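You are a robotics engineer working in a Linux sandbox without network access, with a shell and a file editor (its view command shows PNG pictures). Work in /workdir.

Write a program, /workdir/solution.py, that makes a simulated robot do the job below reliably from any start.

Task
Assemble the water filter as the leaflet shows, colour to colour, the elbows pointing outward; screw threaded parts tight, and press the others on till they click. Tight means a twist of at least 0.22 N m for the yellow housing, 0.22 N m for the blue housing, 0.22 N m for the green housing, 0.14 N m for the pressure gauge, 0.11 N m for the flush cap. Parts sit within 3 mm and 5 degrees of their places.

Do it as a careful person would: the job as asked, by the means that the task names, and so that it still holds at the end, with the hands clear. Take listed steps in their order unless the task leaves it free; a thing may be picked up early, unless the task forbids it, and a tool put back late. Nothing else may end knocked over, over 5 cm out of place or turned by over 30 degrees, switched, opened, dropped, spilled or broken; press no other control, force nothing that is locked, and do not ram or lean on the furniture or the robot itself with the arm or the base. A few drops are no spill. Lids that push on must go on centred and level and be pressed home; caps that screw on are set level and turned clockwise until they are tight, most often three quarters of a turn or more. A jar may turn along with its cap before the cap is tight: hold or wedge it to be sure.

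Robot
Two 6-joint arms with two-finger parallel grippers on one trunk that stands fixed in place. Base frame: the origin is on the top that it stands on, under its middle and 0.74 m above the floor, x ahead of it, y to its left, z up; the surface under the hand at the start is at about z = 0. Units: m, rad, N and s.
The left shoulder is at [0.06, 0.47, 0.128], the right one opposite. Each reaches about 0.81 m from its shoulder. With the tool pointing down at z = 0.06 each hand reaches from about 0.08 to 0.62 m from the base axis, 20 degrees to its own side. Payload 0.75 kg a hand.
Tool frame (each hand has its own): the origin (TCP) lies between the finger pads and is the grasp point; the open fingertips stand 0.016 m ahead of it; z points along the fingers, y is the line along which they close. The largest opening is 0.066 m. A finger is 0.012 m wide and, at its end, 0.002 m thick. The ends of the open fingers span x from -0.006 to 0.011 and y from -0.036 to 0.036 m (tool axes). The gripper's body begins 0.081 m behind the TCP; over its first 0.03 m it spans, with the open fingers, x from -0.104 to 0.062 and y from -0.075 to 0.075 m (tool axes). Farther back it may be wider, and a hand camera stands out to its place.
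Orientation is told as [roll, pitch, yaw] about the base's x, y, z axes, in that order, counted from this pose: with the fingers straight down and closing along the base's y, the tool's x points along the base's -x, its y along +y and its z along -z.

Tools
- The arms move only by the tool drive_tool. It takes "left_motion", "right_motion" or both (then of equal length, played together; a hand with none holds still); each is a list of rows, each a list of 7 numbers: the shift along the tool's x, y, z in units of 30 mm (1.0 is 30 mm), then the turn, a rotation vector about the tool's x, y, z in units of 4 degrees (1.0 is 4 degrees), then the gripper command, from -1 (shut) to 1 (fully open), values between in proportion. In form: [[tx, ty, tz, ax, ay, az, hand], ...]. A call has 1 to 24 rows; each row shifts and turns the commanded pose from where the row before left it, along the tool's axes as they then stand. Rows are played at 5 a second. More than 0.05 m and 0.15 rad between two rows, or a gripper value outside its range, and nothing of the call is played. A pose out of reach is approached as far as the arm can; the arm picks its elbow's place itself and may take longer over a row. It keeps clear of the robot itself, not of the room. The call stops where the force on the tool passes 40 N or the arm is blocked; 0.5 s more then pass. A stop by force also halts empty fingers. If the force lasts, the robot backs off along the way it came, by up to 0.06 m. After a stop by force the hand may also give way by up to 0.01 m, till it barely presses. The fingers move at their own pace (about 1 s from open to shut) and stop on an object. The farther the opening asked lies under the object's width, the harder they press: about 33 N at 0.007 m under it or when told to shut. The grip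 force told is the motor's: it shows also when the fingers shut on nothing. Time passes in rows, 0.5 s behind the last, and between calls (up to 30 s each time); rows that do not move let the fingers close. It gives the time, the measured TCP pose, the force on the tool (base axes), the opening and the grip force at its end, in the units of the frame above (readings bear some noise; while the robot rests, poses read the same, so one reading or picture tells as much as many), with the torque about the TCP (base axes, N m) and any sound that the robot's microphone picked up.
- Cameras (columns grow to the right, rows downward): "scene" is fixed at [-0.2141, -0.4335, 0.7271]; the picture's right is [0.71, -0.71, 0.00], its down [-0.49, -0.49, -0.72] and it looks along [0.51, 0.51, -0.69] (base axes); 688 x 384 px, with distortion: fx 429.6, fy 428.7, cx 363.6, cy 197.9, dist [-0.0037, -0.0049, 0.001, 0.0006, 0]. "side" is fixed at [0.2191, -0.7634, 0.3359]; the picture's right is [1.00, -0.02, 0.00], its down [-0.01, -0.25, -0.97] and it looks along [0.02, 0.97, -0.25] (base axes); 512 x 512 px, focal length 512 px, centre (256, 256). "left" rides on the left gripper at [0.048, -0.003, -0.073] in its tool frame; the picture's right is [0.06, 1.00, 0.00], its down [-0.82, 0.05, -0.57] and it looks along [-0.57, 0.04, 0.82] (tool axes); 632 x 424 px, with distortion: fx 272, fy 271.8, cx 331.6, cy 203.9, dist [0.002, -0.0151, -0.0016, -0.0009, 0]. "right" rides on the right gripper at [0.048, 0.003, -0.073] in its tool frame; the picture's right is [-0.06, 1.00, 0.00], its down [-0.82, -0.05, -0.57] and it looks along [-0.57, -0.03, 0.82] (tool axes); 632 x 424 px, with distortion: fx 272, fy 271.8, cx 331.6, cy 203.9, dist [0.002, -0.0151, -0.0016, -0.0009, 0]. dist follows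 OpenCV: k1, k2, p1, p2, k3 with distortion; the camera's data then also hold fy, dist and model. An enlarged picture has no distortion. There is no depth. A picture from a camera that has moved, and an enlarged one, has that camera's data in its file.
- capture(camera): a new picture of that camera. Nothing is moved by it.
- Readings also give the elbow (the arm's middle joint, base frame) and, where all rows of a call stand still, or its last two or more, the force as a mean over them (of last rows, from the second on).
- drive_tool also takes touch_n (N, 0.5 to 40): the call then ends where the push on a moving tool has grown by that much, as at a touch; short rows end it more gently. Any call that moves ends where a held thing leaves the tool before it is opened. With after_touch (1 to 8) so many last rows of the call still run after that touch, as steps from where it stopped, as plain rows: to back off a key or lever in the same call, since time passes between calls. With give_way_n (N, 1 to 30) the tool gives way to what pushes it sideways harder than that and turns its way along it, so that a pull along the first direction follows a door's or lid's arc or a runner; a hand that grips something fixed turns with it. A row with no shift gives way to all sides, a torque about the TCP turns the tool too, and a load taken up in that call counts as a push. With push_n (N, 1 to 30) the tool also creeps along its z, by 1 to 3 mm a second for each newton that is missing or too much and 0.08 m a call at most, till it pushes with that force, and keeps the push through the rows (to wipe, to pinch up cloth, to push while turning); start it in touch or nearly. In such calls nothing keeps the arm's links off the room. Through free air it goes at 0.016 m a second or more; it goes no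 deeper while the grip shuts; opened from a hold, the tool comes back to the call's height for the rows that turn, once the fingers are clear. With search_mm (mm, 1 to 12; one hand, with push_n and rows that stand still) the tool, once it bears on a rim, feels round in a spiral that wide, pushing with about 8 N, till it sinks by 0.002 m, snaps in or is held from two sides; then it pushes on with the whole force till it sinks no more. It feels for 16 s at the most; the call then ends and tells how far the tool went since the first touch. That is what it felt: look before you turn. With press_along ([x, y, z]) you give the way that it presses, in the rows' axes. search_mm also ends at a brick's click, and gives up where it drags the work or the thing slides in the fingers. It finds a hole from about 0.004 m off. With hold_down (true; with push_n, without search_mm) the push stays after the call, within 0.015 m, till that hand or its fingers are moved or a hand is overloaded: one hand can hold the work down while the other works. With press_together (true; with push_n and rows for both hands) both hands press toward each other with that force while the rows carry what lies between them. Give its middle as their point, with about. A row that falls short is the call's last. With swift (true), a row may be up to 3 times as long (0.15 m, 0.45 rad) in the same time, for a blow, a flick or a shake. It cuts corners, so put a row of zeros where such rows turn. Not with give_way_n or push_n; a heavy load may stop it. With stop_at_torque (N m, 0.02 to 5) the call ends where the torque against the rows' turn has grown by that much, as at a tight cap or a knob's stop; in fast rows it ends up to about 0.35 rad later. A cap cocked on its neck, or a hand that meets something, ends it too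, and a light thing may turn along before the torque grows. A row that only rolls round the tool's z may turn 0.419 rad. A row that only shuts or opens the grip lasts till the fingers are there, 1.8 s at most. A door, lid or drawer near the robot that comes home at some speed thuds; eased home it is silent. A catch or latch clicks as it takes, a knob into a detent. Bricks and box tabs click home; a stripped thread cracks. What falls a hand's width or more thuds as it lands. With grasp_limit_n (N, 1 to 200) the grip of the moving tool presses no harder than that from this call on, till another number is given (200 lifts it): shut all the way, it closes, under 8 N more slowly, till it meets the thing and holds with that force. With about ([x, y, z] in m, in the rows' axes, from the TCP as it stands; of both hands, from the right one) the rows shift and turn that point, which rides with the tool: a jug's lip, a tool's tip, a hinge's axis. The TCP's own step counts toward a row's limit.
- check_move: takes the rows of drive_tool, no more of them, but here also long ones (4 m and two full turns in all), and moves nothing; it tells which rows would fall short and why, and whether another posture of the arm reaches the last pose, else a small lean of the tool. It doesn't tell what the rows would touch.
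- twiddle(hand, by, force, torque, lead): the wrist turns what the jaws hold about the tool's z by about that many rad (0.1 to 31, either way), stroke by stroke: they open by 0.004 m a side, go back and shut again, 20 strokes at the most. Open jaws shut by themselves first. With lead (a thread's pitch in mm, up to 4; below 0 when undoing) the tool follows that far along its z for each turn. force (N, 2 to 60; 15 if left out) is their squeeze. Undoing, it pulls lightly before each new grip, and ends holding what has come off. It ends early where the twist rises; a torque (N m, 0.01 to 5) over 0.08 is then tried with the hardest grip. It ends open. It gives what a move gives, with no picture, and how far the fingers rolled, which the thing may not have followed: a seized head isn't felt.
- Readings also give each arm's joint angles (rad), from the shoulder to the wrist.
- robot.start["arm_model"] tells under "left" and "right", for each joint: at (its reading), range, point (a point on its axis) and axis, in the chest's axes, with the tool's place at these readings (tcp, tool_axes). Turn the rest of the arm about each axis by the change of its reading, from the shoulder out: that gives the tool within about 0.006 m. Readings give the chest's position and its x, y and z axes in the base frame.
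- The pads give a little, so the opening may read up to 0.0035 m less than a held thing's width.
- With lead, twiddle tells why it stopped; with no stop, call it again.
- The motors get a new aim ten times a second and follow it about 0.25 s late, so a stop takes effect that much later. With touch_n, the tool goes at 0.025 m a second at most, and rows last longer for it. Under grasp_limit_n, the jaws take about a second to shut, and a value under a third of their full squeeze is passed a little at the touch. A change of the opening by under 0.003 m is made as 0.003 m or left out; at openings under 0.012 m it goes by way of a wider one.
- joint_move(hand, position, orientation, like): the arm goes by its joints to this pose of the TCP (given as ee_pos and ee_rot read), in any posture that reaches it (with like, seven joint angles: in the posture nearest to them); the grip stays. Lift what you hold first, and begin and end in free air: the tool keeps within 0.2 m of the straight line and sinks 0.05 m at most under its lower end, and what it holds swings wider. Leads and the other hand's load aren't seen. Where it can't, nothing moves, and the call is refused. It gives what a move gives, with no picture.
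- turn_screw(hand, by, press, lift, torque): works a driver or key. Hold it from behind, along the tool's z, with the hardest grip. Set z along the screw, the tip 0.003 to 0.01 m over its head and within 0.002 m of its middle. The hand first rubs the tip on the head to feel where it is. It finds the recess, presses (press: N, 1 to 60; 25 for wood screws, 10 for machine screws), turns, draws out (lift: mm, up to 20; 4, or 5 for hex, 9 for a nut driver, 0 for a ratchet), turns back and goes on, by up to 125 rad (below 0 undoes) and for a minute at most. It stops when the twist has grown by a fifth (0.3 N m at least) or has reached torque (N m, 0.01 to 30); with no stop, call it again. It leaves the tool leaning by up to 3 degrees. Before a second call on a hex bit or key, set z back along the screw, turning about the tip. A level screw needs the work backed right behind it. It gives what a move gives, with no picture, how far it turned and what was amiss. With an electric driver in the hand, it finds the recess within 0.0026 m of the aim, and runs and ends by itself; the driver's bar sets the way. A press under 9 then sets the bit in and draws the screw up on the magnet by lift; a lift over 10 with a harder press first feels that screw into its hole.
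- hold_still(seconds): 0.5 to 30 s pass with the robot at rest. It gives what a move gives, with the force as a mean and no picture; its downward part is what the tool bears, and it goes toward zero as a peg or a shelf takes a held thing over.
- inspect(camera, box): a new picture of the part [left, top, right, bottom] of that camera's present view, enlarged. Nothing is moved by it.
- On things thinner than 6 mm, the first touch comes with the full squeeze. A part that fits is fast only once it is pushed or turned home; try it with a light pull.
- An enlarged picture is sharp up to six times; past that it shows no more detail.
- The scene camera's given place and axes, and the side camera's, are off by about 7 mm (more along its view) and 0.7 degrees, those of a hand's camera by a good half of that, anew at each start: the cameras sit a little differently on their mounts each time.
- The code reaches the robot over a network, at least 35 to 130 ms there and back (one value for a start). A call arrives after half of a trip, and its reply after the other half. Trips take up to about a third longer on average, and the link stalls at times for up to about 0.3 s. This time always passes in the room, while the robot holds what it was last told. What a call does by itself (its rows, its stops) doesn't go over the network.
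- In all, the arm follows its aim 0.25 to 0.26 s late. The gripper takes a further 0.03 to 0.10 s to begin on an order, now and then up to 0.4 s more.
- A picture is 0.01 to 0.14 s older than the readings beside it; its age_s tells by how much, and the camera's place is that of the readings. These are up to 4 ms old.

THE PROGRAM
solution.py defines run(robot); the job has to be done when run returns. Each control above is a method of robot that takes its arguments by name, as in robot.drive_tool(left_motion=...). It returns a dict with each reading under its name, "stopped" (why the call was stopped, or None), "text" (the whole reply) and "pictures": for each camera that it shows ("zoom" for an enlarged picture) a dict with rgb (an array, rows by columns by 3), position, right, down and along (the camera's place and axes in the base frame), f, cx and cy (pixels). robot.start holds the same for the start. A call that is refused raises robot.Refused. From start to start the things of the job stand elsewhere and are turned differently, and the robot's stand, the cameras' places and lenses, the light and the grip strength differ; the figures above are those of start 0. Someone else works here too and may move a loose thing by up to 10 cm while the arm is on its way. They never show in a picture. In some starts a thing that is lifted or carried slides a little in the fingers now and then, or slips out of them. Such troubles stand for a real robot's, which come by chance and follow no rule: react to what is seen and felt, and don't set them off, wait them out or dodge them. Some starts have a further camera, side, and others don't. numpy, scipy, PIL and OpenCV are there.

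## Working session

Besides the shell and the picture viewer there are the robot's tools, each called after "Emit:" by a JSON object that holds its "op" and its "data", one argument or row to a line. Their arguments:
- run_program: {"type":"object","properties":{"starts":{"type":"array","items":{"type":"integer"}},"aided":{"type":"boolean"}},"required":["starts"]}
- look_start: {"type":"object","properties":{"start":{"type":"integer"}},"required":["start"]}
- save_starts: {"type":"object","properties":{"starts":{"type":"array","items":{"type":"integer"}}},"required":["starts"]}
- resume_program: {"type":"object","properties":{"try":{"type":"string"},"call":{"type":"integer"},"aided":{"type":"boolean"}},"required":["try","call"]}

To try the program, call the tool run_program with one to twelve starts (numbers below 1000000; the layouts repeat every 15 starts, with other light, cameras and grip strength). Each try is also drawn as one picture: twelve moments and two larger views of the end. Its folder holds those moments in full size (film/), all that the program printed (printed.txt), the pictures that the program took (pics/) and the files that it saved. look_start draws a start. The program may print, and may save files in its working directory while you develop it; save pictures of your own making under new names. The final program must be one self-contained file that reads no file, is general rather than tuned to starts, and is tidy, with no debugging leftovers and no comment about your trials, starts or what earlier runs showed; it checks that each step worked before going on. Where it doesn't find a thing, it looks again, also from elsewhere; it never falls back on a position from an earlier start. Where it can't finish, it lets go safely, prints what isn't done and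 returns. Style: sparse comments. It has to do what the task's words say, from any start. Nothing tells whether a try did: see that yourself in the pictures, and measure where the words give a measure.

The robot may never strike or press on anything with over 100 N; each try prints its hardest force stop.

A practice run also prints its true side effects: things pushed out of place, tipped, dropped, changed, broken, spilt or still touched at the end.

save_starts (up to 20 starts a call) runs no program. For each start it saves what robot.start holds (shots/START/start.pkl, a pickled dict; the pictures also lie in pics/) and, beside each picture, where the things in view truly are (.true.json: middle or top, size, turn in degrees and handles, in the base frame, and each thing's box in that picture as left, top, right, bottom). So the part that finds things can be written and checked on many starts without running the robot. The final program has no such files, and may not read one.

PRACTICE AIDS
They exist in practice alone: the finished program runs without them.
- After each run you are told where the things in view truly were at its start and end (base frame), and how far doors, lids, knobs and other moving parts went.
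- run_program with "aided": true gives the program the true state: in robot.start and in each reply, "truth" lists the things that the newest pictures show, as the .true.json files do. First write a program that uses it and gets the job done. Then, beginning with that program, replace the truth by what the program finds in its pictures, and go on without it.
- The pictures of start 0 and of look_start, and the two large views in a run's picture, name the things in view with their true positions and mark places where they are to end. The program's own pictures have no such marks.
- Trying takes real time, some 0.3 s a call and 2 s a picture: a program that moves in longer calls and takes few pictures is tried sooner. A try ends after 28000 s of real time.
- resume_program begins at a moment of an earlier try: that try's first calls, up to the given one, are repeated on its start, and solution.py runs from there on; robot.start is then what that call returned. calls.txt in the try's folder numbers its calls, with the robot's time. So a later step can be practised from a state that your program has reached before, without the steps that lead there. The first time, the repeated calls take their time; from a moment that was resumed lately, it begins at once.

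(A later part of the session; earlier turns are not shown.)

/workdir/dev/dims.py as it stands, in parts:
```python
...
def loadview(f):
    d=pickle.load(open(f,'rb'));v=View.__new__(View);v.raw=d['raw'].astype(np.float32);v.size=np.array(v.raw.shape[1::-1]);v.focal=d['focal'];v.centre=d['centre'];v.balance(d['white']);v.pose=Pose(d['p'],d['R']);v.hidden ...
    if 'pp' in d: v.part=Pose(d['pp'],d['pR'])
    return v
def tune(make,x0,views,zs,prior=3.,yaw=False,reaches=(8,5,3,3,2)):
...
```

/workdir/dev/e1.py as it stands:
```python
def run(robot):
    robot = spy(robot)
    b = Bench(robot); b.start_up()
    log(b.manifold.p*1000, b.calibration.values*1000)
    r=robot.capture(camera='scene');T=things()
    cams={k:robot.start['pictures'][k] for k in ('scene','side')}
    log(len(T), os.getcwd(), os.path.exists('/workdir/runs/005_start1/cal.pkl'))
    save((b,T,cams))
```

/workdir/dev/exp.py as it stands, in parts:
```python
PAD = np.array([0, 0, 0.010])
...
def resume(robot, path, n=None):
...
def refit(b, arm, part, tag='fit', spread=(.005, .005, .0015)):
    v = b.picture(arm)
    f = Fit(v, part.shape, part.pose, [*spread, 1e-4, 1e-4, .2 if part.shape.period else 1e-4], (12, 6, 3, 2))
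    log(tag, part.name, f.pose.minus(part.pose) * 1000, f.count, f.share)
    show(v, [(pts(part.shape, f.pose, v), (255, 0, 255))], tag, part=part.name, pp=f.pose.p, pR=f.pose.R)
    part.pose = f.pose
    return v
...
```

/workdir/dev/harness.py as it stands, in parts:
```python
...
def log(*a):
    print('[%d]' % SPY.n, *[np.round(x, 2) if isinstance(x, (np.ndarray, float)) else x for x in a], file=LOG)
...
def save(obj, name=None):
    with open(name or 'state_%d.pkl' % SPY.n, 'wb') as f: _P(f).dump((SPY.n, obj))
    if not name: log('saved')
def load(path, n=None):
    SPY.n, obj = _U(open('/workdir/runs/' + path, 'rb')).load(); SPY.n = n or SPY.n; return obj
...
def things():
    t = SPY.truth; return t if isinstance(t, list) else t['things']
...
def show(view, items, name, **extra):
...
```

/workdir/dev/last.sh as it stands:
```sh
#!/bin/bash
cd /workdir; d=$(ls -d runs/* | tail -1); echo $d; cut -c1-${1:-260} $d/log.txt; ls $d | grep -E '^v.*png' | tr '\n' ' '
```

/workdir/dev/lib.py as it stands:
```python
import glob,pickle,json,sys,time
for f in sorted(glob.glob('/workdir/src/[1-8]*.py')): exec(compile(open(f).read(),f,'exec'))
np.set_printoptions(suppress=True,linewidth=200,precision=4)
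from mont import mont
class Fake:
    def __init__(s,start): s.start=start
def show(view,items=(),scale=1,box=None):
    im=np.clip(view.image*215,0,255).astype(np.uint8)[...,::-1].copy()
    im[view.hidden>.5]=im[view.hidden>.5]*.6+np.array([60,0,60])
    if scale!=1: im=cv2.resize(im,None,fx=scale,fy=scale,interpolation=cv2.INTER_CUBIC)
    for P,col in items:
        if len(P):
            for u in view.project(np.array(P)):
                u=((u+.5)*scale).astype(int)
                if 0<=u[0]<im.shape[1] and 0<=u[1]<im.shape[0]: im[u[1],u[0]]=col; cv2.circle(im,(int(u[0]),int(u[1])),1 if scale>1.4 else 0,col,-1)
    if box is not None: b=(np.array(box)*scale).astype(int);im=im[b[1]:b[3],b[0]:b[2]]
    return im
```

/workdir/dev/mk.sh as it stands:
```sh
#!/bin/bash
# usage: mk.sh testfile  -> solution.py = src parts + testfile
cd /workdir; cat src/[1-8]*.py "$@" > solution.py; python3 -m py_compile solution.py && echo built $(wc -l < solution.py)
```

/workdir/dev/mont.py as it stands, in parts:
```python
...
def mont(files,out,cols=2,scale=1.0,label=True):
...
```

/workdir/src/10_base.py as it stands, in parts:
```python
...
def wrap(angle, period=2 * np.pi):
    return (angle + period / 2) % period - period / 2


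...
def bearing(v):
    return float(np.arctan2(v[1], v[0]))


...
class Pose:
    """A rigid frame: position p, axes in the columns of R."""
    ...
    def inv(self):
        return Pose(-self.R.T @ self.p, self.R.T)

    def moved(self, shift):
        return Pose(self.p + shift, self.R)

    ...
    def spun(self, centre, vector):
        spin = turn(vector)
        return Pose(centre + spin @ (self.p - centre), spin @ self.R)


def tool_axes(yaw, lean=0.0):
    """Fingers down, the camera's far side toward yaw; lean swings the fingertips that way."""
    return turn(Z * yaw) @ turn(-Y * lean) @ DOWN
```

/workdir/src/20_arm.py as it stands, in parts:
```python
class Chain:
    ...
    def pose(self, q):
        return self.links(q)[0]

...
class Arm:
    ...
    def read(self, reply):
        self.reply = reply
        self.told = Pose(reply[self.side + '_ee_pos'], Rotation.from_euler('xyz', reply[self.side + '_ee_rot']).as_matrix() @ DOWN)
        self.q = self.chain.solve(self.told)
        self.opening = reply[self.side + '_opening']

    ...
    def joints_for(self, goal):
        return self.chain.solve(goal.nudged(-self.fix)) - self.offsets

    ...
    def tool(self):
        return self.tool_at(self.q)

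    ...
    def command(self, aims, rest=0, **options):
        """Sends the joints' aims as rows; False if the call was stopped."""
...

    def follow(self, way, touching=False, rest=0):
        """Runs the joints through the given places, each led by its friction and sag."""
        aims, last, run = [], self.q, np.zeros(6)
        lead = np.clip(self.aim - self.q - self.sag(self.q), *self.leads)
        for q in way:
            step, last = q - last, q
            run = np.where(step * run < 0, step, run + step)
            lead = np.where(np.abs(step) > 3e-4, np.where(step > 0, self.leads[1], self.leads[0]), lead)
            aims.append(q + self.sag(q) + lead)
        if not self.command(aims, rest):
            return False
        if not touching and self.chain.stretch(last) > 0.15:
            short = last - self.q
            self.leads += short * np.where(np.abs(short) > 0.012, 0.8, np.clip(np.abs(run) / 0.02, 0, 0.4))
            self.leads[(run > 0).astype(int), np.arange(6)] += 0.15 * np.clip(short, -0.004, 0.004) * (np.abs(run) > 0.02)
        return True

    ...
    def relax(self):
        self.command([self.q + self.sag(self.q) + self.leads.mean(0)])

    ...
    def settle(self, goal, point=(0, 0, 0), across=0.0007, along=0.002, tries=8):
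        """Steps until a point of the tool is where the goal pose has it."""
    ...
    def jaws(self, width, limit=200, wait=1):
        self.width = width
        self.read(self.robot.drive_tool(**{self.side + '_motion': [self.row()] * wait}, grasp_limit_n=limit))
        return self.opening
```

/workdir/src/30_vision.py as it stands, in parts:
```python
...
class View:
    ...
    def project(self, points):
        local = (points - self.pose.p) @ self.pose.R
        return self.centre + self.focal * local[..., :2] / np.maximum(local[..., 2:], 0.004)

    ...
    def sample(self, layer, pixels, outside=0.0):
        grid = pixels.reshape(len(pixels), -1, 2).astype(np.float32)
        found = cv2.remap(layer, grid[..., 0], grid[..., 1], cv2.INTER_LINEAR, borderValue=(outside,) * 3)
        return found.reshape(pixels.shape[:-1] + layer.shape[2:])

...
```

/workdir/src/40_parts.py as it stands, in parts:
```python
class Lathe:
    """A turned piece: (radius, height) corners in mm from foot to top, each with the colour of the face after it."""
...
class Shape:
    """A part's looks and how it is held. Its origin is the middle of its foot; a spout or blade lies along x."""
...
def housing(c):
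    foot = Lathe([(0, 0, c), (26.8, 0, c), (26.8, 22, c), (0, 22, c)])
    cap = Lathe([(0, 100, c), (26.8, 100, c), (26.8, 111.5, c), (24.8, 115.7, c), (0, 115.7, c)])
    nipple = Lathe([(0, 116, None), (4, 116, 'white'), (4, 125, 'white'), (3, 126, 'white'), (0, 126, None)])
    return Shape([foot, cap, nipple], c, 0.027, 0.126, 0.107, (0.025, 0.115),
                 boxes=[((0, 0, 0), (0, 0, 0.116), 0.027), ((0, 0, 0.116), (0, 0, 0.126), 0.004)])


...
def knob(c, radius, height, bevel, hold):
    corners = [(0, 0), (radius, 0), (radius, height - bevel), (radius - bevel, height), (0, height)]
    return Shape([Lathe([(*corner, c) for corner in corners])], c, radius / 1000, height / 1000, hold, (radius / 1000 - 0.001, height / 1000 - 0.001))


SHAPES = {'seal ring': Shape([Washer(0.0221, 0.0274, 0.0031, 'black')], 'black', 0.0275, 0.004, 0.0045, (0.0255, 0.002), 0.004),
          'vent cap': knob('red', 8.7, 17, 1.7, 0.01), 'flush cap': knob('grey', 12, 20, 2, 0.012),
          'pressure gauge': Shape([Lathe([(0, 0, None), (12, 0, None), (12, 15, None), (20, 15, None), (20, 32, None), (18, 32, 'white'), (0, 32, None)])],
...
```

View /workdir/pics/m.png

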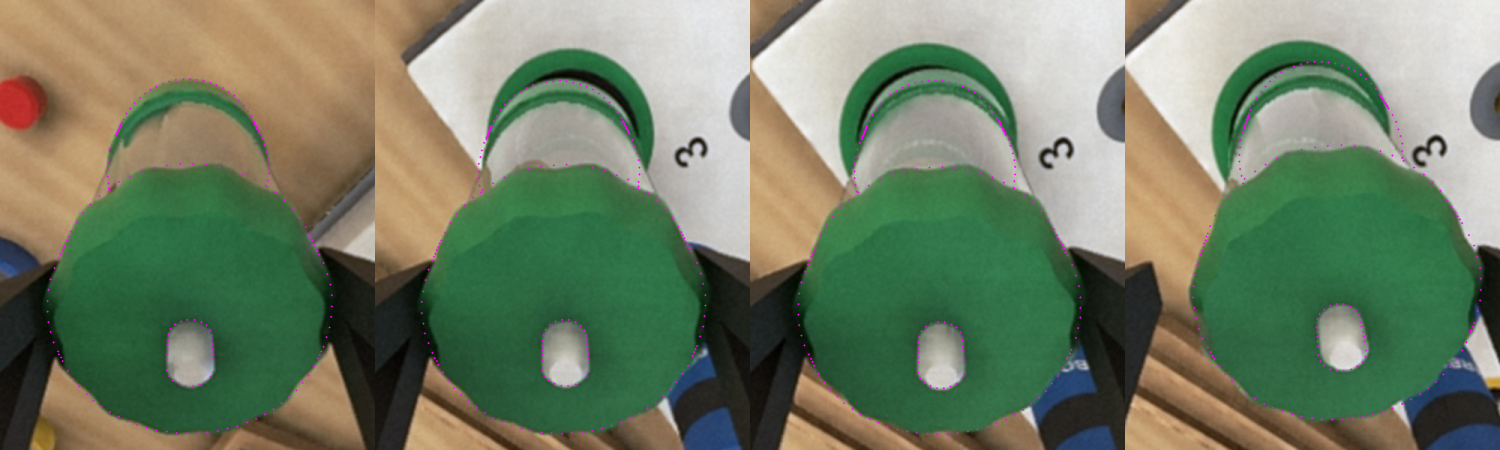

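```bash
cd /workdir/dev; cat > d4.py <<'EOF'
from dims import *
import glob
out=[]
W=[loadview('/workdir/runs/'+f+'.pkl') for f in ('020_start6/v0236_fit','020_start6/v0238_fit','018_start6/v0182_fit','018_start6/v0185_fit')]
c='green'
def mk(x):
    r,ri,a,r2,b,d,e,f,g=x
    return Shape([Lathe([(0,0,None),(r,0,None),(r,a,c),(ri,a,None),(0,a,None)]),Lathe([(0,b,c),(r2,b,c),(r2,d,c),(r2-2,e,c),(0,e,c)]),Lathe([(0,116,None),(f,116,'white'),(f,g-1,'white'),(f-1,g,'white'),(0,g,None)])],c,.027,.126,0,0)
x,P=tune(mk,[26.8,24,22,26.8,100,111.5,115.7,4,126],W,[-.0005]*4,prior=1)
for v,p in zip(W,P): out.append(show(v,[(p(np.array(mk(x)(p.inv(v.pose.p)).points)),(255,0,255))],2.5,(230,20,430,260)))
W=[loadview(f) for f in sorted(glob.glob('/workdir/runs/020_start6/v*flush.pkl'))]
def mk2(x):
    r,h,bv=x
    return Shape([Lathe([(0,0,'grey'),(r,0,'grey'),(r,h-bv,'grey'),(r-bv,h,'grey'),(0,h,'grey')])],c,.012,.02,0,0)
x,P=tune(mk2,[12.5,23,2],W,[-.0005]*4)
for v,p in zip(W,P):
    cc=v.project(p(Z*.01));out.append(show(v,[(p(np.array(mk2(x)(p.inv(v.pose.p)).points)),(255,0,255))],8,(cc[0]-30,cc[1]-30,cc[0]+30,cc[1]+30)))
    print(v.sample(v.image,v.project(p(np.array([[0,0,.022]])))), v.white)
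mont(out,'/workdir/pics/m.png',4,.6)
EOF
python3 d4.py
```

```text
[ 27.24  24.96  19.71  26.51  98.42 111.14 115.73   4.01 125.57] n 684 inl 0.71 med 0.42
[12.69 21.81  3.19] n 272 inl 1.0 med 0.15
[[0.5163 0.5279 0.5595]] [179.376  167.2175 139.9236]
[[0.5266 0.5232 0.5658]] [179.376  167.2175 139.9236]
[[0.489  0.5044 0.542 ]] [179.376  167.2175 139.9236]
[[0.4794 0.4904 0.5217]] [179.376  167.2175 139.9236]
```

View /workdir/pics/m.png

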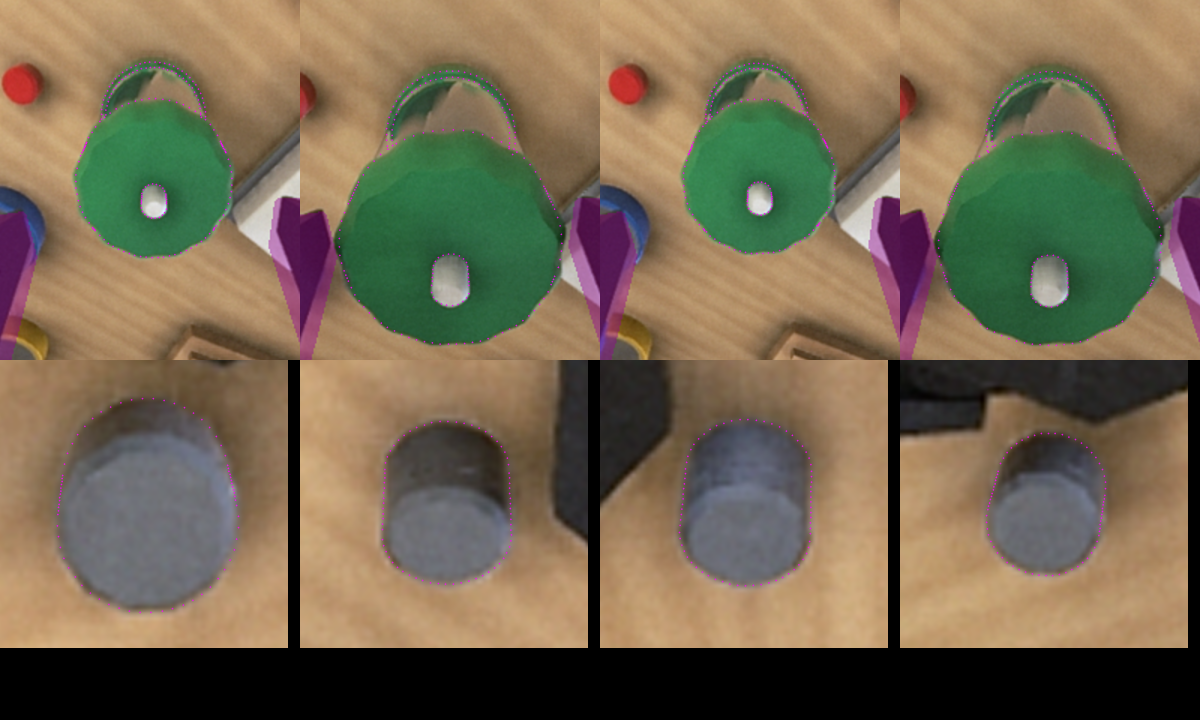

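```bash
cd /workdir; python3 - <<'EOF'
s=open('src/40_parts.py').read()
s=s.replace("""    foot = Lathe([(0, 0, c), (26.8, 0, c), (26.8, 22, c), (0, 22, c)])
    cap = Lathe([(0, 100, c), (26.8, 100, c), (26.8, 111.5, c), (24.8, 115.7, c), (0, 115.7, c)])
""","""    cap = Lathe([(0, 99, c), (26.6, 99, c), (26.6, 111.3, c), (24.6, 115.8, c), (0, 115.8, c)])
""").replace("Shape([foot, cap, nipple], c","Shape([cap, nipple], c").replace("knob('grey', 12, 20, 2, 0.012)","knob('grey', 12.7, 22, 3.2, 0.013)")
open('src/40_parts.py','w').write(s)
s=open('src/20_arm.py').read()
s=s.replace("def follow(self, way, touching=False, rest=0):","def follow(self, way, touching=False, **options):").replace("if not self.command(aims, rest):","if not self.command(aims, **options):")
open('src/20_arm.py','w').write(s)
EOF
cat >> dev/exp.py <<'EOF'
def tr(name): return [(t['centre'], t['yaw'], t['tilt']) for t in things() if t['name'] == name]
def stroke(arm, start, centre, angle, drop, step=.13, **o):
    n = int(np.ceil(abs(angle) / step))
    return arm.follow([arm.joints_for(start.spun(centre, -Z * angle * k).moved(-Z * drop * k)) for k in np.linspace(0, 1, n + 1)[1:]], **o)
def tq(arm, tag, name):
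    T = np.array(arm.reply[arm.side + '_torque'])
    log(tag, 'Tz %.3f tool %.3f lag %.1f' % (T[2], T @ arm.tool.R[:, 2], 1000 * (arm.aim - arm.q)[5]), 'q5 %.3f' % arm.q[5], 'pad', arm.tool(PAD) * 1000, 'F', arm.force, 'open %.1f' % (1000 * arm.opening), 't %.1f' % arm.reply['t'], tr(name))
EOF
cat > dev/e5.py <<'EOF'
def run(robot):
    b, T = resume(robot, '020_start6/state_251.pkl')
    grip, target = load('020_start6/g.pkl')
    L, arm = b.arms; part = P(b, 'green housing'); N = part.name
    arm.relax(); tq(arm, 'relaxed', N)
    yaw = bearing(-arm.tool.R[:, 0]); z = arm.tool.p[2] - .003
    at = lambda y, z: Pose([*target.p[:2], z], tool_axes(y))
    for i in range(5):
        stroke(arm, at(yaw, z), target.p, .5, .00024, touching=True); yaw -= .5; z -= .00024; tq(arm, 'first', N)
    home = bearing(target.p - arm.chain.shoulder)
    for k in range(4):
        arm.jaws(.066); tq(arm, 'open', N)
        z = arm.tool.p[2]
        stroke(arm, at(yaw, z), target.p, yaw - (home + 2.7), 0); yaw = home + 2.7; tq(arm, 'back', N)
        part.pose = target.moved(Z * (z - .117 - target.p[2] + .002)); refit(b, arm, part, 'set', (.003, .003, .003)); log(part.pose.p * 1000 - target.p * 1000)
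        z = part.pose.p[2] + .107 + .010; arm.settle(at(yaw, z), PAD, across=.001, tries=3)
        arm.jaws(0, 8); tq(arm, 'shut', N)
        ok = stroke(arm, at(yaw, z), target.p, 5.4, .0026, touching=True, stop_at_torque=.12); tq(arm, 'turned', N)
        yaw = home + wrap(bearing(-arm.tool.R[:, 0]) - home)
        if not ok: break
    save((b, T, SPY.cams))
    arm.jaws(0); tq(arm, 'hard', N)
    for i in range(40):
        aim = arm.aim.copy(); aim[5] += -arm.chain.spin * -0.025 * np.sign(arm.joints_for(at(home - .1, z))[5] - arm.joints_for(at(home, z))[5]) * arm.chain.spin
        arm.command([aim], rest=1); tq(arm, 'step', N)
        if 'heard' in arm.reply['text'] or abs(arm.reply['right_torque'][2]) > 1.6: break
EOF
dev/mk.sh dev/harness.py dev/exp.py dev/e5.py
```

```text
built 1050
```

Emit:
{"op": "resume_program", "data": {
  "try": "020_start6",
  "call": 251,
  "aided": true
}}

```text
start 6: the program ran to its end; ended at 433 s after 73 calls; force stops 0; side effects: prefilter housing2 is still touched; picture: runs/024_start6/film.png
truly, at the start (base frame, m): seal ring middle [0.422, 0.154, 0.029], turned -77.0 degrees; seal ring middle [0.442, 0.068, 0.029], turned -77.0 degrees; seal ring middle [0.461, -0.018, 0.029], turned -77.0 degrees; yellow cartridge middle [0.403, 0.361, 0.05], turned -109.0 degrees; yellow housing middle [0.545, -0.158, 0.063], turned -74.0 degrees; vent cap middle [0.154, -0.083, 0.009], turned -65.0 degrees; blue cartridge middle [0.264, 0.342, 0.05], turned -124.0 degrees; blue housing middle [0.454, -0.214, 0.063], turned -113.0 degrees; vent cap middle [0.368, -0.246, 0.009], turned -98.0 degrees; green cartridge middle [0.484, 0.233, 0.05], turned -83.0 degrees; green housing middle [0.337, -0.183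, 0.063], turned -62.0 degrees; vent cap middle [0.24, -0.167, 0.009], turned -70.0 degrees; orange elbow middle [0.307, 0.28, 0.019], turned -157.0 degrees; teal elbow middle [0.413, 0.257, 0.019], turned 25.0 degrees; tap grip middle [0.16, 0.16, 0.015], turned 11.0 degrees; pressure gauge middle [0.131, 0.238, 0.016], turned -120.0 degrees
truly, at the end (base frame, m): seal ring middle [0.312, 0.132, 0.038], turned -146.0 degrees; seal ring middle [0.312, 0.04, 0.038], turned -152.0 degrees; seal ring middle [0.311, -0.052, 0.038], turned -23.0 degrees; yellow cartridge middle [0.409, 0.386, 0.016], turned -23.0 degrees; yellow housing middle [0.545, -0.158, 0.063], turned -74.0 degrees; vent cap middle [0.154, -0.083, 0.009], turned -65.0 degrees; blue cartridge middle [0.31, 0.042, 0.09], turned -152.0 degrees; blue housing middle [0.454, -0.214, 0.063], turned -113.0 degrees; vent cap middle [0.368, -0.246, 0.009], turned -98.0 degrees; green cartridge middle [0.312, -0.052, 0.086], turned -135.0 degrees; green housing middle [0.312, -0.052, 0.103], turned -109.0 degrees; vent cap middle [0.24, -0.167, 0.009], turned -70.0 degrees; orange elbow middle [0.307, 0.28, 0.019], turned -157.0 degrees; teal elbow middle [0.413, 0.257, 0.019], turned 25.0 degrees; tap grip middle [0.16, 0.16, 0.015], turned 11.0 degrees; pressure gauge middle [0.131, 0.238, 0.016], turned -120.0 degrees
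```

```bash
cd /workdir; dev/last.sh 230
```

```text
runs/024_start6
[252] relaxed Tz 0.050 tool -0.051 lag 4.0 q5 -0.070 pad [311.65 -48.42 151.43] F [-1.9 -3.2 -3.4] open 52.2 t 317.9 [([0.31, -0.051, 0.111], -45.0, 1)]
[253] first Tz 0.070 tool -0.070 lag 15.2 q5 0.432 pad [308.98 -45.3  151.74] F [-2.8 -3.8  1. ] open 52.2 t 319.5 [([0.307, -0.048, 0.111], -73.0, 1)]
[254] first Tz 0.040 tool -0.040 lag 13.1 q5 0.934 pad [313.31 -49.55 150.11] F [1.1 2.6 8.8] open 52.2 t 320.9 [([0.312, -0.052, 0.109], -100.0, 0)]
[255] first Tz 0.040 tool -0.042 lag 12.5 q5 1.435 pad [313.2  -49.85 149.81] F [ 2.8  7.  14.4] open 52.2 t 322.3 [([0.312, -0.052, 0.109], -129.0, 0)]
[256] first Tz 0.040 tool -0.042 lag 9.1 q5 1.938 pad [313.11 -49.96 149.6 ] F [ 4.2  5.3 12.4] open 52.2 t 323.7 [([0.312, -0.052, 0.109], -158.0, 0)]
[257] first Tz 0.050 tool -0.051 lag 10.1 q5 2.437 pad [313.01 -49.96 149.3 ] F [ 2.5  2.8 12.9] open 52.2 t 325.1 [([0.312, -0.052, 0.108], 174.0, 0)]
[258] open Tz 0.010 tool -0.010 lag 5.4 q5 2.442 pad [311.88 -48.67 147.31] F [1.51 1.97 6.1 ] open 65.9 t 326.1 [([0.312, -0.052, 0.108], 174.0, 0)]
[260] back Tz 0.010 tool -0.010 lag 3.6 q5 -2.739 pad [312.78 -47.76 147.32] F [0.5 0.3 1.4] open 65.9 t 335.2 [([0.312, -0.052, 0.108], 174.0, 0)]
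[261] set green housing [ 0.39 -0.09  2.18  0.    0.    0.  ] 61 0.52
[261] [ 0.39 -0.09  8.47]
[264] shut Tz 0.070 tool -0.069 lag 13.7 q5 -2.749 pad [313.29 -49.4  151.75] F [ 3.42  5.98 -1.33] open 53.1 t 338.6 [([0.312, -0.052, 0.108], 174.0, 0)]
[266] turned Tz 0.030 tool -0.030 lag 20.9 q5 2.649 pad [312.98 -49.44 148.77] F [-3.  -4.2 -0.5] open 53.1 t 351.4 [([0.312, -0.052, 0.106], -133.0, 0)]
[267] open Tz -0.030 tool 0.029 lag 11.1 q5 2.659 pad [313.72 -47.85 148.81] F [0.87 1.43 3.13] open 65.9 t 352.4 [([0.312, -0.052, 0.106], -133.0, 0)]
[269] back Tz 0.000 tool 0.000 lag 3.1 q5 -2.739 pad [311.84 -50.87 147.42] F [5.3 9.5 0.9] open 65.9 t 362.2 [([0.312, -0.052, 0.106], -133.0, 0)]
[270] set green housing [ 0.65  0.16 -1.64  0.    0.   -0.  ] 64 0.53
[270] [0.65 0.16 6.14]
[273] shut Tz -0.020 tool 0.021 lag 6.8 q5 -2.742 pad [313.24 -49.24 147.24] F [-0.76 -0.7   1.73] open 52.8 t 365.7 [([0.312, -0.052, 0.106], -133.0, 0)]
[275] turned Tz 0.060 tool -0.062 lag 12.7 q5 2.657 pad [313.   -49.22 147.97] F [ 1.9  3.2 -3.4] open 52.8 t 375.3 [([0.312, -0.052, 0.103], -82.0, 0)]
[276] open Tz 0.010 tool -0.011 lag 5.7 q5 2.664 pad [314.51 -46.77 150.13] F [5.07 8.67 0.34] open 65.9 t 376.3 [([0.312, -0.052, 0.103], -83.0, 0)]
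[278] back Tz 0.000 tool -0.000 lag 3.0 q5 -2.739 pad [314.93 -46.79 149.45] F [1.4 3.9 2.1] open 65.9 t 385.9 [([0.312, -0.052, 0.103], -83.0, 0)]
[279] set green housing [ 0.84  0.1  -5.07 -0.    0.    0.  ] 73 0.59
[279] [0.84 0.1  4.04]
[282] shut Tz -0.030 tool 0.028 lag 6.3 q5 -2.742 pad [313.82 -48.86 148.86] F [4.2  6.53 0.53] open 53.4 t 389.4 [([0.312, -0.052, 0.103], -83.0, 0)]
[283]     drive_tool stopped in row 4 (right hand): the torque grew by the amount asked; the commanded pose is now the measured one stopped in row 4 (right hand): the torque grew by the amount asked; the commanded pose is now the 
[283] turned Tz -0.130 tool 0.131 lag 6.0 q5 -2.373 pad [314.55 -49.06 148.69] F [-2.7 -4.1  0.2] open 53.4 t 391.3 [([0.312, -0.052, 0.103], -103.0, 0)]
[283] saved
[284] hard Tz -0.150 tool 0.150 lag 6.0 q5 -2.373 pad [314.55 -49.06 148.69] F [-2.28 -3.16 -0.07] open 52.8 t 392.6 [([0.312, -0.052, 0.103], -102.0, 0)]
[285] step Tz 0.020 tool -0.020 lag 31.0 q5 -2.373 pad [314.55 -49.06 148.69] F [-2.7 -3.1  0.2] open 52.8 t 393.6 [([0.312, -0.052, 0.103], -102.0, 0)]
[286] step Tz 0.210 tool -0.213 lag 56.1 q5 -2.373 pad [314.55 -49.16 148.69] F [3.7 6.8 5. ] open 52.8 t 394.6 [([0.312, -0.052, 0.103], -102.0, 0)]
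[287] step Tz 0.420 tool -0.422 lag 78.1 q5 -2.370 pad [314.55 -49.16 148.69] F [3.8 5.1 4.2] open 52.8 t 395.5 [([0.312, -0.052, 0.103], -103.0, 0)]
[288] step Tz 0.580 tool -0.582 lag 92.8 q5 -2.360 pad [314.54 -49.14 148.71] F [3.  2.3 4.1] open 52.8 t 396.5 [([0.312, -0.052, 0.103], -103.0, 0)]
[289] step Tz 0.700 tool -0.701 lag 107.8 q5 -2.350 pad [314.54 -49.14 148.71] F [2.4 2.3 3.3] open 52.8 t 397.5 [([0.312, -0.052, 0.103], -104.0, 0)]
[290] step Tz 0.820 tool -0.820 lag 121.6 q5 -2.339 pad [314.54 -49.16 148.7 ] F [2.1 0.5 2.5] open 52.8 t 398.5 [([0.312, -0.052, 0.103], -104.0, 0)]
[291] step Tz 0.990 tool -0.990 lag 138.2 q5 -2.330 pad [314.55 -49.15 148.7 ] F [2.4 0.3 3.1] open 52.8 t 399.5 [([0.312, -0.052, 0.103], -105.0, 0)]
[292] step Tz 1.140 tool -1.139 lag 154.2 q5 -2.321 pad [314.55 -49.15 148.7 ] F [ 0.5 -0.6  1.1] open 52.8 t 400.5 [([0.312, -0.052, 0.103], -105.0, 0)]
[293] step Tz 1.250 tool -1.249 lag 166.5 q5 -2.308 pad [314.65 -49.15 148.7 ] F [ 1.7 -0.6  1.3] open 52.8 t 401.4 [([0.312, -0.052, 0.103], -106.0, 0)]
[294] step Tz 1.220 tool -1.219 lag 162.0 q5 -2.279 pad [314.66 -49.26 148.69] F [ 1.9 -1.8  0.5] open 52.8 t 402.5 [([0.312, -0.052, 0.103], -106.0, 0)]
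[295] step Tz 1.170 tool -1.169 lag 159.7 q5 -2.252 pad [314.74 -49.27 148.69] F [ 2.1 -0.6  0.1] open 52.8 t 403.4 [([0.312, -0.052, 0.103], -106.0, 0)]
[296] step Tz 0.970 tool -0.969 lag 126.4 q5 -2.193 pad [316.09 -49.47 148.57] F [ 1.7 -2.4 -0.5] open 52.5 t 404.4 [([0.312, -0.052, 0.103], -107.0, 0)]
[297] step Tz 0.950 tool -0.951 lag 128.4 q5 -2.170 pad [316.61 -49.58 148.56] F [3.8 2.2 0.3] open 52.2 t 405.4 [([0.312, -0.052, 0.103], -107.0, 0)]
[298] step Tz 0.930 tool -0.927 lag 128.5 q5 -2.145 pad [316.83 -49.57 148.66] F [3.2 1.3 1.6] open 52.2 t 406.4 [([0.312, -0.052, 0.103], -107.0, 0)]
[299] step Tz 0.980 tool -0.980 lag 138.8 q5 -2.131 pad [316.92 -49.68 148.66] F [3.3 0.8 1.7] open 52.2 t 407.4 [([0.312, -0.052, 0.103], -107.0, 0)]
[300] step Tz 1.070 tool -1.068 lag 142.3 q5 -2.109 pad [317.03 -49.69 148.65] F [3.2 0.5 1.2] open 52.2 t 408.4 [([0.312, -0.052, 0.103], -107.0, 0)]
[301] step Tz 1.110 tool -1.110 lag 146.8 q5 -2.089 pad [317.13 -49.77 148.66] F [ 1.7 -0.8  0.3] open 52.2 t 409.4 [([0.312, -0.052, 0.103], -107.0, 0)]
[302] step Tz 1.130 tool -1.130 lag 153.2 q5 -2.070 pad [317.02 -49.78 148.66] F [ 2.9 -0.7  0.5] open 52.2 t 410.4 [([0.312, -0.052, 0.103], -107.0, 0)]
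[303] step Tz 1.220 tool -1.221 lag 155.0 q5 -2.047 pad [316.92 -49.76 148.67] F [ 2.7 -0.2 -0.3] open 52.2 t 411.4 [([0.312, -0.052, 0.103], -107.0, 0)]
[304] step Tz 1.270 tool -1.268 lag 157.8 q5 -2.025 pad [316.94 -49.78 148.65] F [ 3.  -0.6  1.5] open 52.2 t 412.3 [([0.312, -0.052, 0.103], -107.0, 0)]
[305] step Tz 1.300 tool -1.300 lag 166.0 q5 -2.008 pad [316.73 -49.78 148.66] F [ 1.5 -1.   0.5] open 52.2 t 413.3 [([0.312, -0.052, 0.103], -108.0, 0)]
[306] step Tz 1.370 tool -1.367 lag 171.9 q5 -1.989 pad [316.41 -49.79 148.66] F [ 2.3 -0.9  0.2] open 52.2 t 414.3 [([0.312, -0.052, 0.103], -108.0, 0)]
[307] step Tz 1.400 tool -1.397 lag 178.0 q5 -1.970 pad [316.32 -49.8  148.65] F [ 1.4 -1.9 -0.1] open 52.2 t 415.3 [([0.312, -0.052, 0.103], -108.0, 0)]
[308] step Tz 1.380 tool -1.381 lag 179.0 q5 -1.946 pad [316.21 -49.91 148.55] F [ 1.7 -2.9 -0.6] open 52.2 t 416.3 [([0.312, -0.052, 0.103], -108.0, 0)]
[309] step Tz 1.360 tool -1.361 lag 174.8 q5 -1.917 pad [316.41 -50.01 148.55] F [ 2.  -2.7 -0.4] open 52.2 t 417.3 [([0.312, -0.052, 0.103], -108.0, 0)]
[310] step Tz 1.380 tool -1.379 lag 178.8 q5 -1.896 pad [316.72 -50.11 148.64] F [-1.1 -7.4  0.3] open 52.5 t 418.3 [([0.312, -0.052, 0.103], -108.0, 0)]
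[311] step Tz 0.900 tool -0.894 lag 120.0 q5 -1.812 pad [318.33 -51.7  148.75] F [-1.2 -8.1 -0.7] open 51.8 t 419.2 [([0.312, -0.052, 0.103], -108.0, 0)]
[312] step Tz 0.880 tool -0.873 lag 117.3 q5 -1.784 pad [318.95 -52.12 148.83] F [ 2.3 -4.1 -0.2] open 51.5 t 420.2 [([0.312, -0.052, 0.103], -108.0, 0)]
[313] step Tz 0.910 tool -0.904 lag 127.1 q5 -1.769 pad [319.24 -52.33 148.83] F [ 1.2 -3.2  0.8] open 51.5 t 421.3 [([0.312, -0.052, 0.103], -109.0, 0)]
[314] step Tz 0.930 tool -0.924 lag 138.1 q5 -1.755 pad [319.54 -52.63 148.83] F [-1.6 -8.6 -0.2] open 51.5 t 422.3 [([0.312, -0.052, 0.103], -109.0, 0)]
[315] step Tz 1.040 tool -1.034 lag 144.7 q5 -1.737 pad [319.96 -52.82 148.83] F [ -1.6 -10.5  -0.3] open 51.5 t 423.3 [([0.312, -0.052, 0.103], -109.0, 0)]
[316] step Tz 1.020 tool -1.017 lag 135.6 q5 -1.703 pad [320.85 -53.32 148.83] F [ 2.8 -1.5  4.9] open 51.5 t 424.2 [([0.312, -0.052, 0.103], -109.0, 0)]
[317] step Tz 1.090 tool -1.093 lag 155.3 q5 -1.697 pad [320.86 -53.52 148.83] F [ 2.8 -2.4  2.1] open 51.5 t 425.3 [([0.312, -0.052, 0.103], -109.0, 0)]
[318] step Tz 0.570 tool -0.567 lag 85.8 q5 -1.603 pad [322.45 -55.95 148.72] F [ 0.7 -5.1  5.3] open 49.9 t 426.8 [([0.312, -0.052, 0.103], -109.0, 0)]
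[319] step Tz 0.730 tool -0.728 lag 108.8 q5 -1.601 pad [322.45 -55.95 148.72] F [ 1.4 -5.3  4.5] open 49.9 t 427.8 [([0.312, -0.052, 0.103], -109.0, 0)]
[320] step Tz 0.670 tool -0.664 lag 102.9 q5 -1.570 pad [323.05 -56.65 148.72] F [ 0.9 -8.   0.5] open 49.3 t 428.8 [([0.312, -0.052, 0.103], -109.0, 0)]
[321] step Tz 0.650 tool -0.643 lag 101.7 q5 -1.544 pad [323.47 -57.29 148.69] F [ -1.6 -10.3  -0.3] open 49.0 t 429.8 [([0.312, -0.052, 0.103], -109.0, 0)]
[322] step Tz 0.900 tool -0.896 lag 125.7 q5 -1.543 pad [323.47 -57.29 148.69] F [ -1.2 -11.6   0.6] open 49.0 t 430.8 [([0.312, -0.052, 0.103], -109.0, 0)]
[323] step Tz 0.770 tool -0.763 lag 115.4 q5 -1.507 pad [323.86 -58.31 148.58] F [ -2.  -13.2   0.5] open 48.3 t 431.8 [([0.312, -0.052, 0.103], -109.0, 0)]
[324] step Tz 0.690 tool -0.693 lag 110.2 q5 -1.477 pad [324.36 -58.91 148.58] F [ 5.5 -2.2  7.8] open 48.0 t 432.7 [([0.312, -0.052, 0.103], -109.0, 0)]
v0261_set.png v0270_set.png v0279_set.png 
```

```bash
cd /workdir; cat dev/e2.py; grep -n "ring" dev/e1.py | head; sed -n 1,40p runs/014_start6/log.txt | cut -c1-200; python3 - <<'EOF'
import json,glob,numpy as np
for st in range(15):
    th={}
    for f in glob.glob(f'/workdir/shots/{st}/pics/*.true.json'):
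        for t in json.load(open(f))['things']: th[(t['name'],tuple(t['centre']))]=t
    print(st,' '.join('%s(%d,%d%s)'%(''.join(w[0] for w in t['name'].split()),t['centre'][0]*1000,t['centre'][1]*1000,',%d°'%t['yaw'] if 'elbow' in t['name'] or 'tap' in t['name'] else '') for t in sorted(th.values(),key=lambda t:t['name'].split()[::-1])))
EOF
```

```text
def run(robot):
    b, T = resume(robot, '011_start6/state_34.pkl')
    for i, (arm, colour) in enumerate(((b.arms[0], 'yellow'), (b.arms[0], 'blue'), (b.arms[1], 'green'))):
        if i == 2: b.park(b.arms[0])
        ring = b.parts[i]; ring.pose = Pose(ring.pose.p, b.rack.R); ring.shape.aside = [.0255, .0255, -.0255][i]
        lean = [0, 0, .3][i]
        grip, g0 = pick(b, arm, ring, lean, [np.pi / 2, -np.pi / 2])
        target = over(b, arm, ring, grip, seat(b, NECKS[colour]), lean, ALL, .025)
        grip = inhand(b, arm, ring, grip, fix=True)
        goal = target.moved(Z * .02) @ grip.inv
        arm.settle(goal, grip.p, tries=4); st(arm, 'above', grip); log(target.p * 1000)
        for z in [(.015,), (.015, .011, .007), (.015,)][i]:
            arm.move(target.moved(Z * z) @ grip.inv, .003); st(arm, 'z', grip); inhand(b, arm, ring, grip, fix=True)
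        arm.jaws(.014); arm.move(arm.tool.moved(Z * .04), .012)
        ring.pose = target; arm.jaws(MAX_OPEN); refit(b, arm, ring, 'end', (.003, .003, .005))
        zoom('scene', target.p, .08)
    b.park(arm)
    save((b, T, SPY.cams))
[34] pick seal ring 2.83 0.01
[36] fit seal ring [ 2.33  2.37 -1.78  0.   -0.    0.  ] 76 0.72
[41]  tcp [419.08 181.28  39.37] F [-0.5  0.4  2. ] T [-0.02  0.07  0.01] open 28.2 grip 0.0
[42] fit seal ring [ 0.34  0.19  0.78 -0.    0.   -0.  ] 55 0.57
[43] shut tcp [419.08 181.28  39.37] F [ 0.88 -0.24  2.7 ] T [0.02 0.16 0.01] open 5.1 grip 33.0
[44] lifted tcp [418.58 181.52  77.48] F [ 1.2  0.3 -4.3] T [-0.15 -0.08  0.03] open 4.8 grip 33.2
[45] hand seal ring foot moved (tool) [ 1.65  0.78 -1.44  4.4  24.09  0.  ] 43 0.64
[45] over seal ring 22.73 -0.01
[47] hand seal ring foot moved (tool) [-0.13 -0.   -0.1   0.37  0.29 -0.  ] 43 0.64
[47]    fix [-0.54 -0.77 -0.37  1.23  1.1  -3.36] 63 0.83
[51] above tcp [329.78 150.9   65.4 ] foot [311.52 134.36  52.19] F [ 3.33 -4.73 -1.94] T [-0.19 -0.07  0.06] open 4.8 grip 33.2
[51] [312.27 134.52  36.02]
[52] z tcp [329.71 151.16  65.37] foot [311.38 134.65  52.23] F [ 3.7 -5.6  4.8] T [ 0.16  0.09 -0.05] open 4.8 grip 32.8
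[53] hand seal ring foot moved (tool) [-0.05 -0.    0.07  4.36  0.77  0.  ] 43 0.64
[53]    fix [ 0.21  0.05  0.18  0.36  0.52 -1.5 ] 58 0.84
[57] end seal ring [ 0.26 -1.1  -3.35 -0.   -0.    0.  ] 66 0.47
[58] zoom scene
[58] pick seal ring 2.89 0.01
[60] fit seal ring [ 1.64  1.59 -2.02 -0.    0.   -0.  ] 72 0.67
[62]  tcp [437.73  94.77  38.38] F [ 2.2 -2.7  2.1] T [ 0.19  0.09 -0.01] open 28.2 grip 0.1
[63] fit seal ring [0.29 0.4  0.79 0.   0.   0.  ] 50 0.53
[64] shut tcp [437.63  94.67  37.58] F [-1.8   1.37  1.63] T [-0.01 -0.13  0.02] open 4.8 grip 32.7
[65] lifted tcp [437.14  94.74  73.12] F [ 1.4 -1.8 -4.5] T [-0.19 -0.09 -0.01] open 4.8 grip 33.1
[66] hand seal ring foot moved (tool) [ 1.69  0.93 -2.88  5.75 33.28  0.01] 40 0.6
[66] over seal ring 22.72 -0.01
[68] hand seal ring foot moved (tool) [-0.21 -0.14  0.04 -3.86 -7.36  0.  ] 46 0.7
[68]    fix [-0.33 -0.05 -0.21  0.92  0.09  4.45] 69 0.72
[72] above tcp [334.91  54.78  62.69] foot [313.01  43.39  50.91] F [ 1.3  0.4 -3.4] T [-0.13 -0.13  0.  ] open 4.8 grip 33.5
[72] [312.59  42.52  36.02]
[73] z tcp [335.69  53.96  62.39] foot [313.82  42.53  50.57] F [ 5.4 -7.6  0.6] T [ 0.21  0.02 -0.02] open 4.8 grip 32.8
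[74] hand seal ring foot moved (tool) [-0.05 -0.03 -0.08 -4.71 -2.37  0.  ] 43 0.65
[74]    fix [-0.05  0.2   0.39  2.36 -1.08  0.91] 52 0.63
[75] z tcp [336.5   53.65  61.34] foot [314.62  42.2   49.55] F [ 6.3 -8.2  2.8] T [0.16 0.06 0.  ] open 4.8 grip 33.0
[76] hand seal ring foot moved (tool) [-0.07 -0.03 -0.1  -4.56 -4.05  0.  ] 46 0.7
[76]    fix [ 0.2  -0.18 -0.1   0.53  0.65 -1.84] 52 0.7
[77] z tcp [338.24  53.62  57.91] foot [316.44  42.02  46.14] F [ 1.9  2.1 11.6] T [ 0.17  0.25 -0.13] open 4.8 grip 32.5
[78] hand seal ring foot moved (tool) [  0.04   0.17  -0.09 -10.    32.53   0.  ] 46 0.69
[78]    fix [ 0.05 -0.07  0.13 -0.06  2.1  -1.16] 55 0.81
[82] end seal ring [ 2.79 -3.82  0.06 -0.    0.   -0.  ] 47 0.34
[83] zoom scene
0 vc(102,-147) vc(169,-155) vc(109,-245) bc(285,393) gc(348,255) yc(307,317) oe(290,249,-155°) te(128,314,6°) pg(40,329) tg(189,277,-37°) bh(333,-197) gh(239,-239) yh(441,-240) sr(322,96) sr(318,8) sr(315,-80)
1 vc(155,-80) vc(148,-190) vc(189,-236) bc(344,391) gc(448,265) yc(438,328) oe(354,271,154°) te(318,330,-18°) pg(202,346) tg(153,207,-31°) bh(437,-164) gh(318,-204) yh(426,-273) sr(421,106) sr(420,18) sr(418,-70)
2 vc(216,-155) vc(164,-188) vc(295,-311) bc(488,315) gc(471,259) yc(397,316) oe(406,228,157°) te(312,316,3°) pg(146,249) tg(228,239,-12°) bh(408,-178) gh(310,-196) yh(453,-302) sr(428,116) sr(426,28) sr(425,-60)
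3 vc(196,-171) vc(153,-207) vc(150,-283) bc(511,380) gc(411,198) yc(378,265) oe(418,143,178°) te(313,256,-33°) pg(158,226) tg(227,265,19°) bh(409,-188) gh(309,-214) yh(448,-307) sr(407,71) sr(409,-17) sr(410,-105)
4 vc(178,-155) vc(207,-216) vc(149,-273) bc(382,419) gc(403,246) yc(516,308) oe(337,238,174°) te(273,341,-7°) pg(144,337) tg(209,290,27°) bh(435,-158) gh(311,-192) yh(413,-290) sr(445,124) sr(440,36) sr(436,-52)
5 vc(139,-113) vc(324,-239) vc(181,-253) bc(310,397) gc(421,244) yc(425,337) oe(316,299,-176°) te(199,328,18°) pg(158,221) tg(344,241,7°) bh(410,-219) gh(313,-175) yh(499,-182) sr(415,117) sr(417,29) sr(420,-59)
6 vc(154,-83) vc(368,-246) vc(240,-167) bc(264,342) gc(484,233) yc(403,361) oe(307,280,-157°) te(413,257,25°) pg(131,238) tg(160,160,11°) bh(454,-214) gh(337,-183) yh(545,-158) sr(422,154) sr(442,68) sr(461,-18)
7 vc(161,-107) vc(179,-238) vc(304,-310) bc(501,378) gc(456,267) yc(384,266) oe(320,277,165°) te(324,355,-9°) pg(106,290) tg(218,266,10°) bh(483,-98) gh(350,-172) yh(409,-278) sr(442,184) sr(449,96) sr(456,9)
8 vc(196,-196) vc(191,-155) vc(244,-198) bc(435,418) gc(444,162) yc(390,348) oe(324,252,-177°) te(458,253,-23°) pg(150,347) tg(138,156,24°) bh(409,-193) gh(321,-217) yh(449,-277) sr(422,83) sr(415,-5) sr(409,-92)
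9 vc(137,-116) vc(262,-245) vc(212,-286) bc(523,296) gc(402,262) yc(433,334) oe(331,255,-173°) te(354,352,-14°) pg(177,255) tg(136,164,-12°) bh(423,-120) gh(324,-210) yh(410,-270) sr(469,162) sr(459,74) sr(449,-13)
10 vc(131,-96) vc(287,-232) vc(128,-303) bc(412,405) gc(387,237) yc(464,270) oe(320,239,-176°) te(318,344,-19°) pg(232,326) tg(158,273,-27°) bh(411,-200) gh(306,-173) yh(452,-290) sr(433,150) sr(422,63) sr(412,-25)
11 vc(297,-182) vc(289,-236) vc(204,-166) bc(480,348) gc(444,224) yc(504,203) oe(357,248,-151°) te(376,367,9°) pg(111,269) tg(218,286,-31°) bh(463,-146) gh(370,-222) yh(510,-256) sr(417,123) sr(438,37) sr(459,-48)
12 vc(113,-50) vc(199,-168) vc(148,-158) bc(450,347) gc(442,234) yc(387,294) oe(264,307,-178°) te(301,383,-7°) pg(141,196) tg(320,244,16°) bh(409,-157) gh(310,-216) yh(501,-281) sr(407,108) sr(416,20) sr(425,-68)
13 vc(138,-90) vc(146,-150) vc(318,-160) bc(261,336) gc(401,240) yc(333,393) oe(415,172,-161°) te(398,335,6°) pg(124,260) tg(161,165,12°) bh(420,-178) gh(332,-225) yh(548,-145) sr(421,99) sr(434,12) sr(446,-75)
14 vc(141,-97) vc(195,-162) vc(139,-183) bc(425,394) gc(385,244) yc(377,339) oe(295,265,170°) te(447,260,-8°) pg(219,320) tg(125,131,-15°) bh(424,-222) gh(338,-213) yh(512,-228) sr(419,86) sr(420,-2) sr(420,-90)
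```

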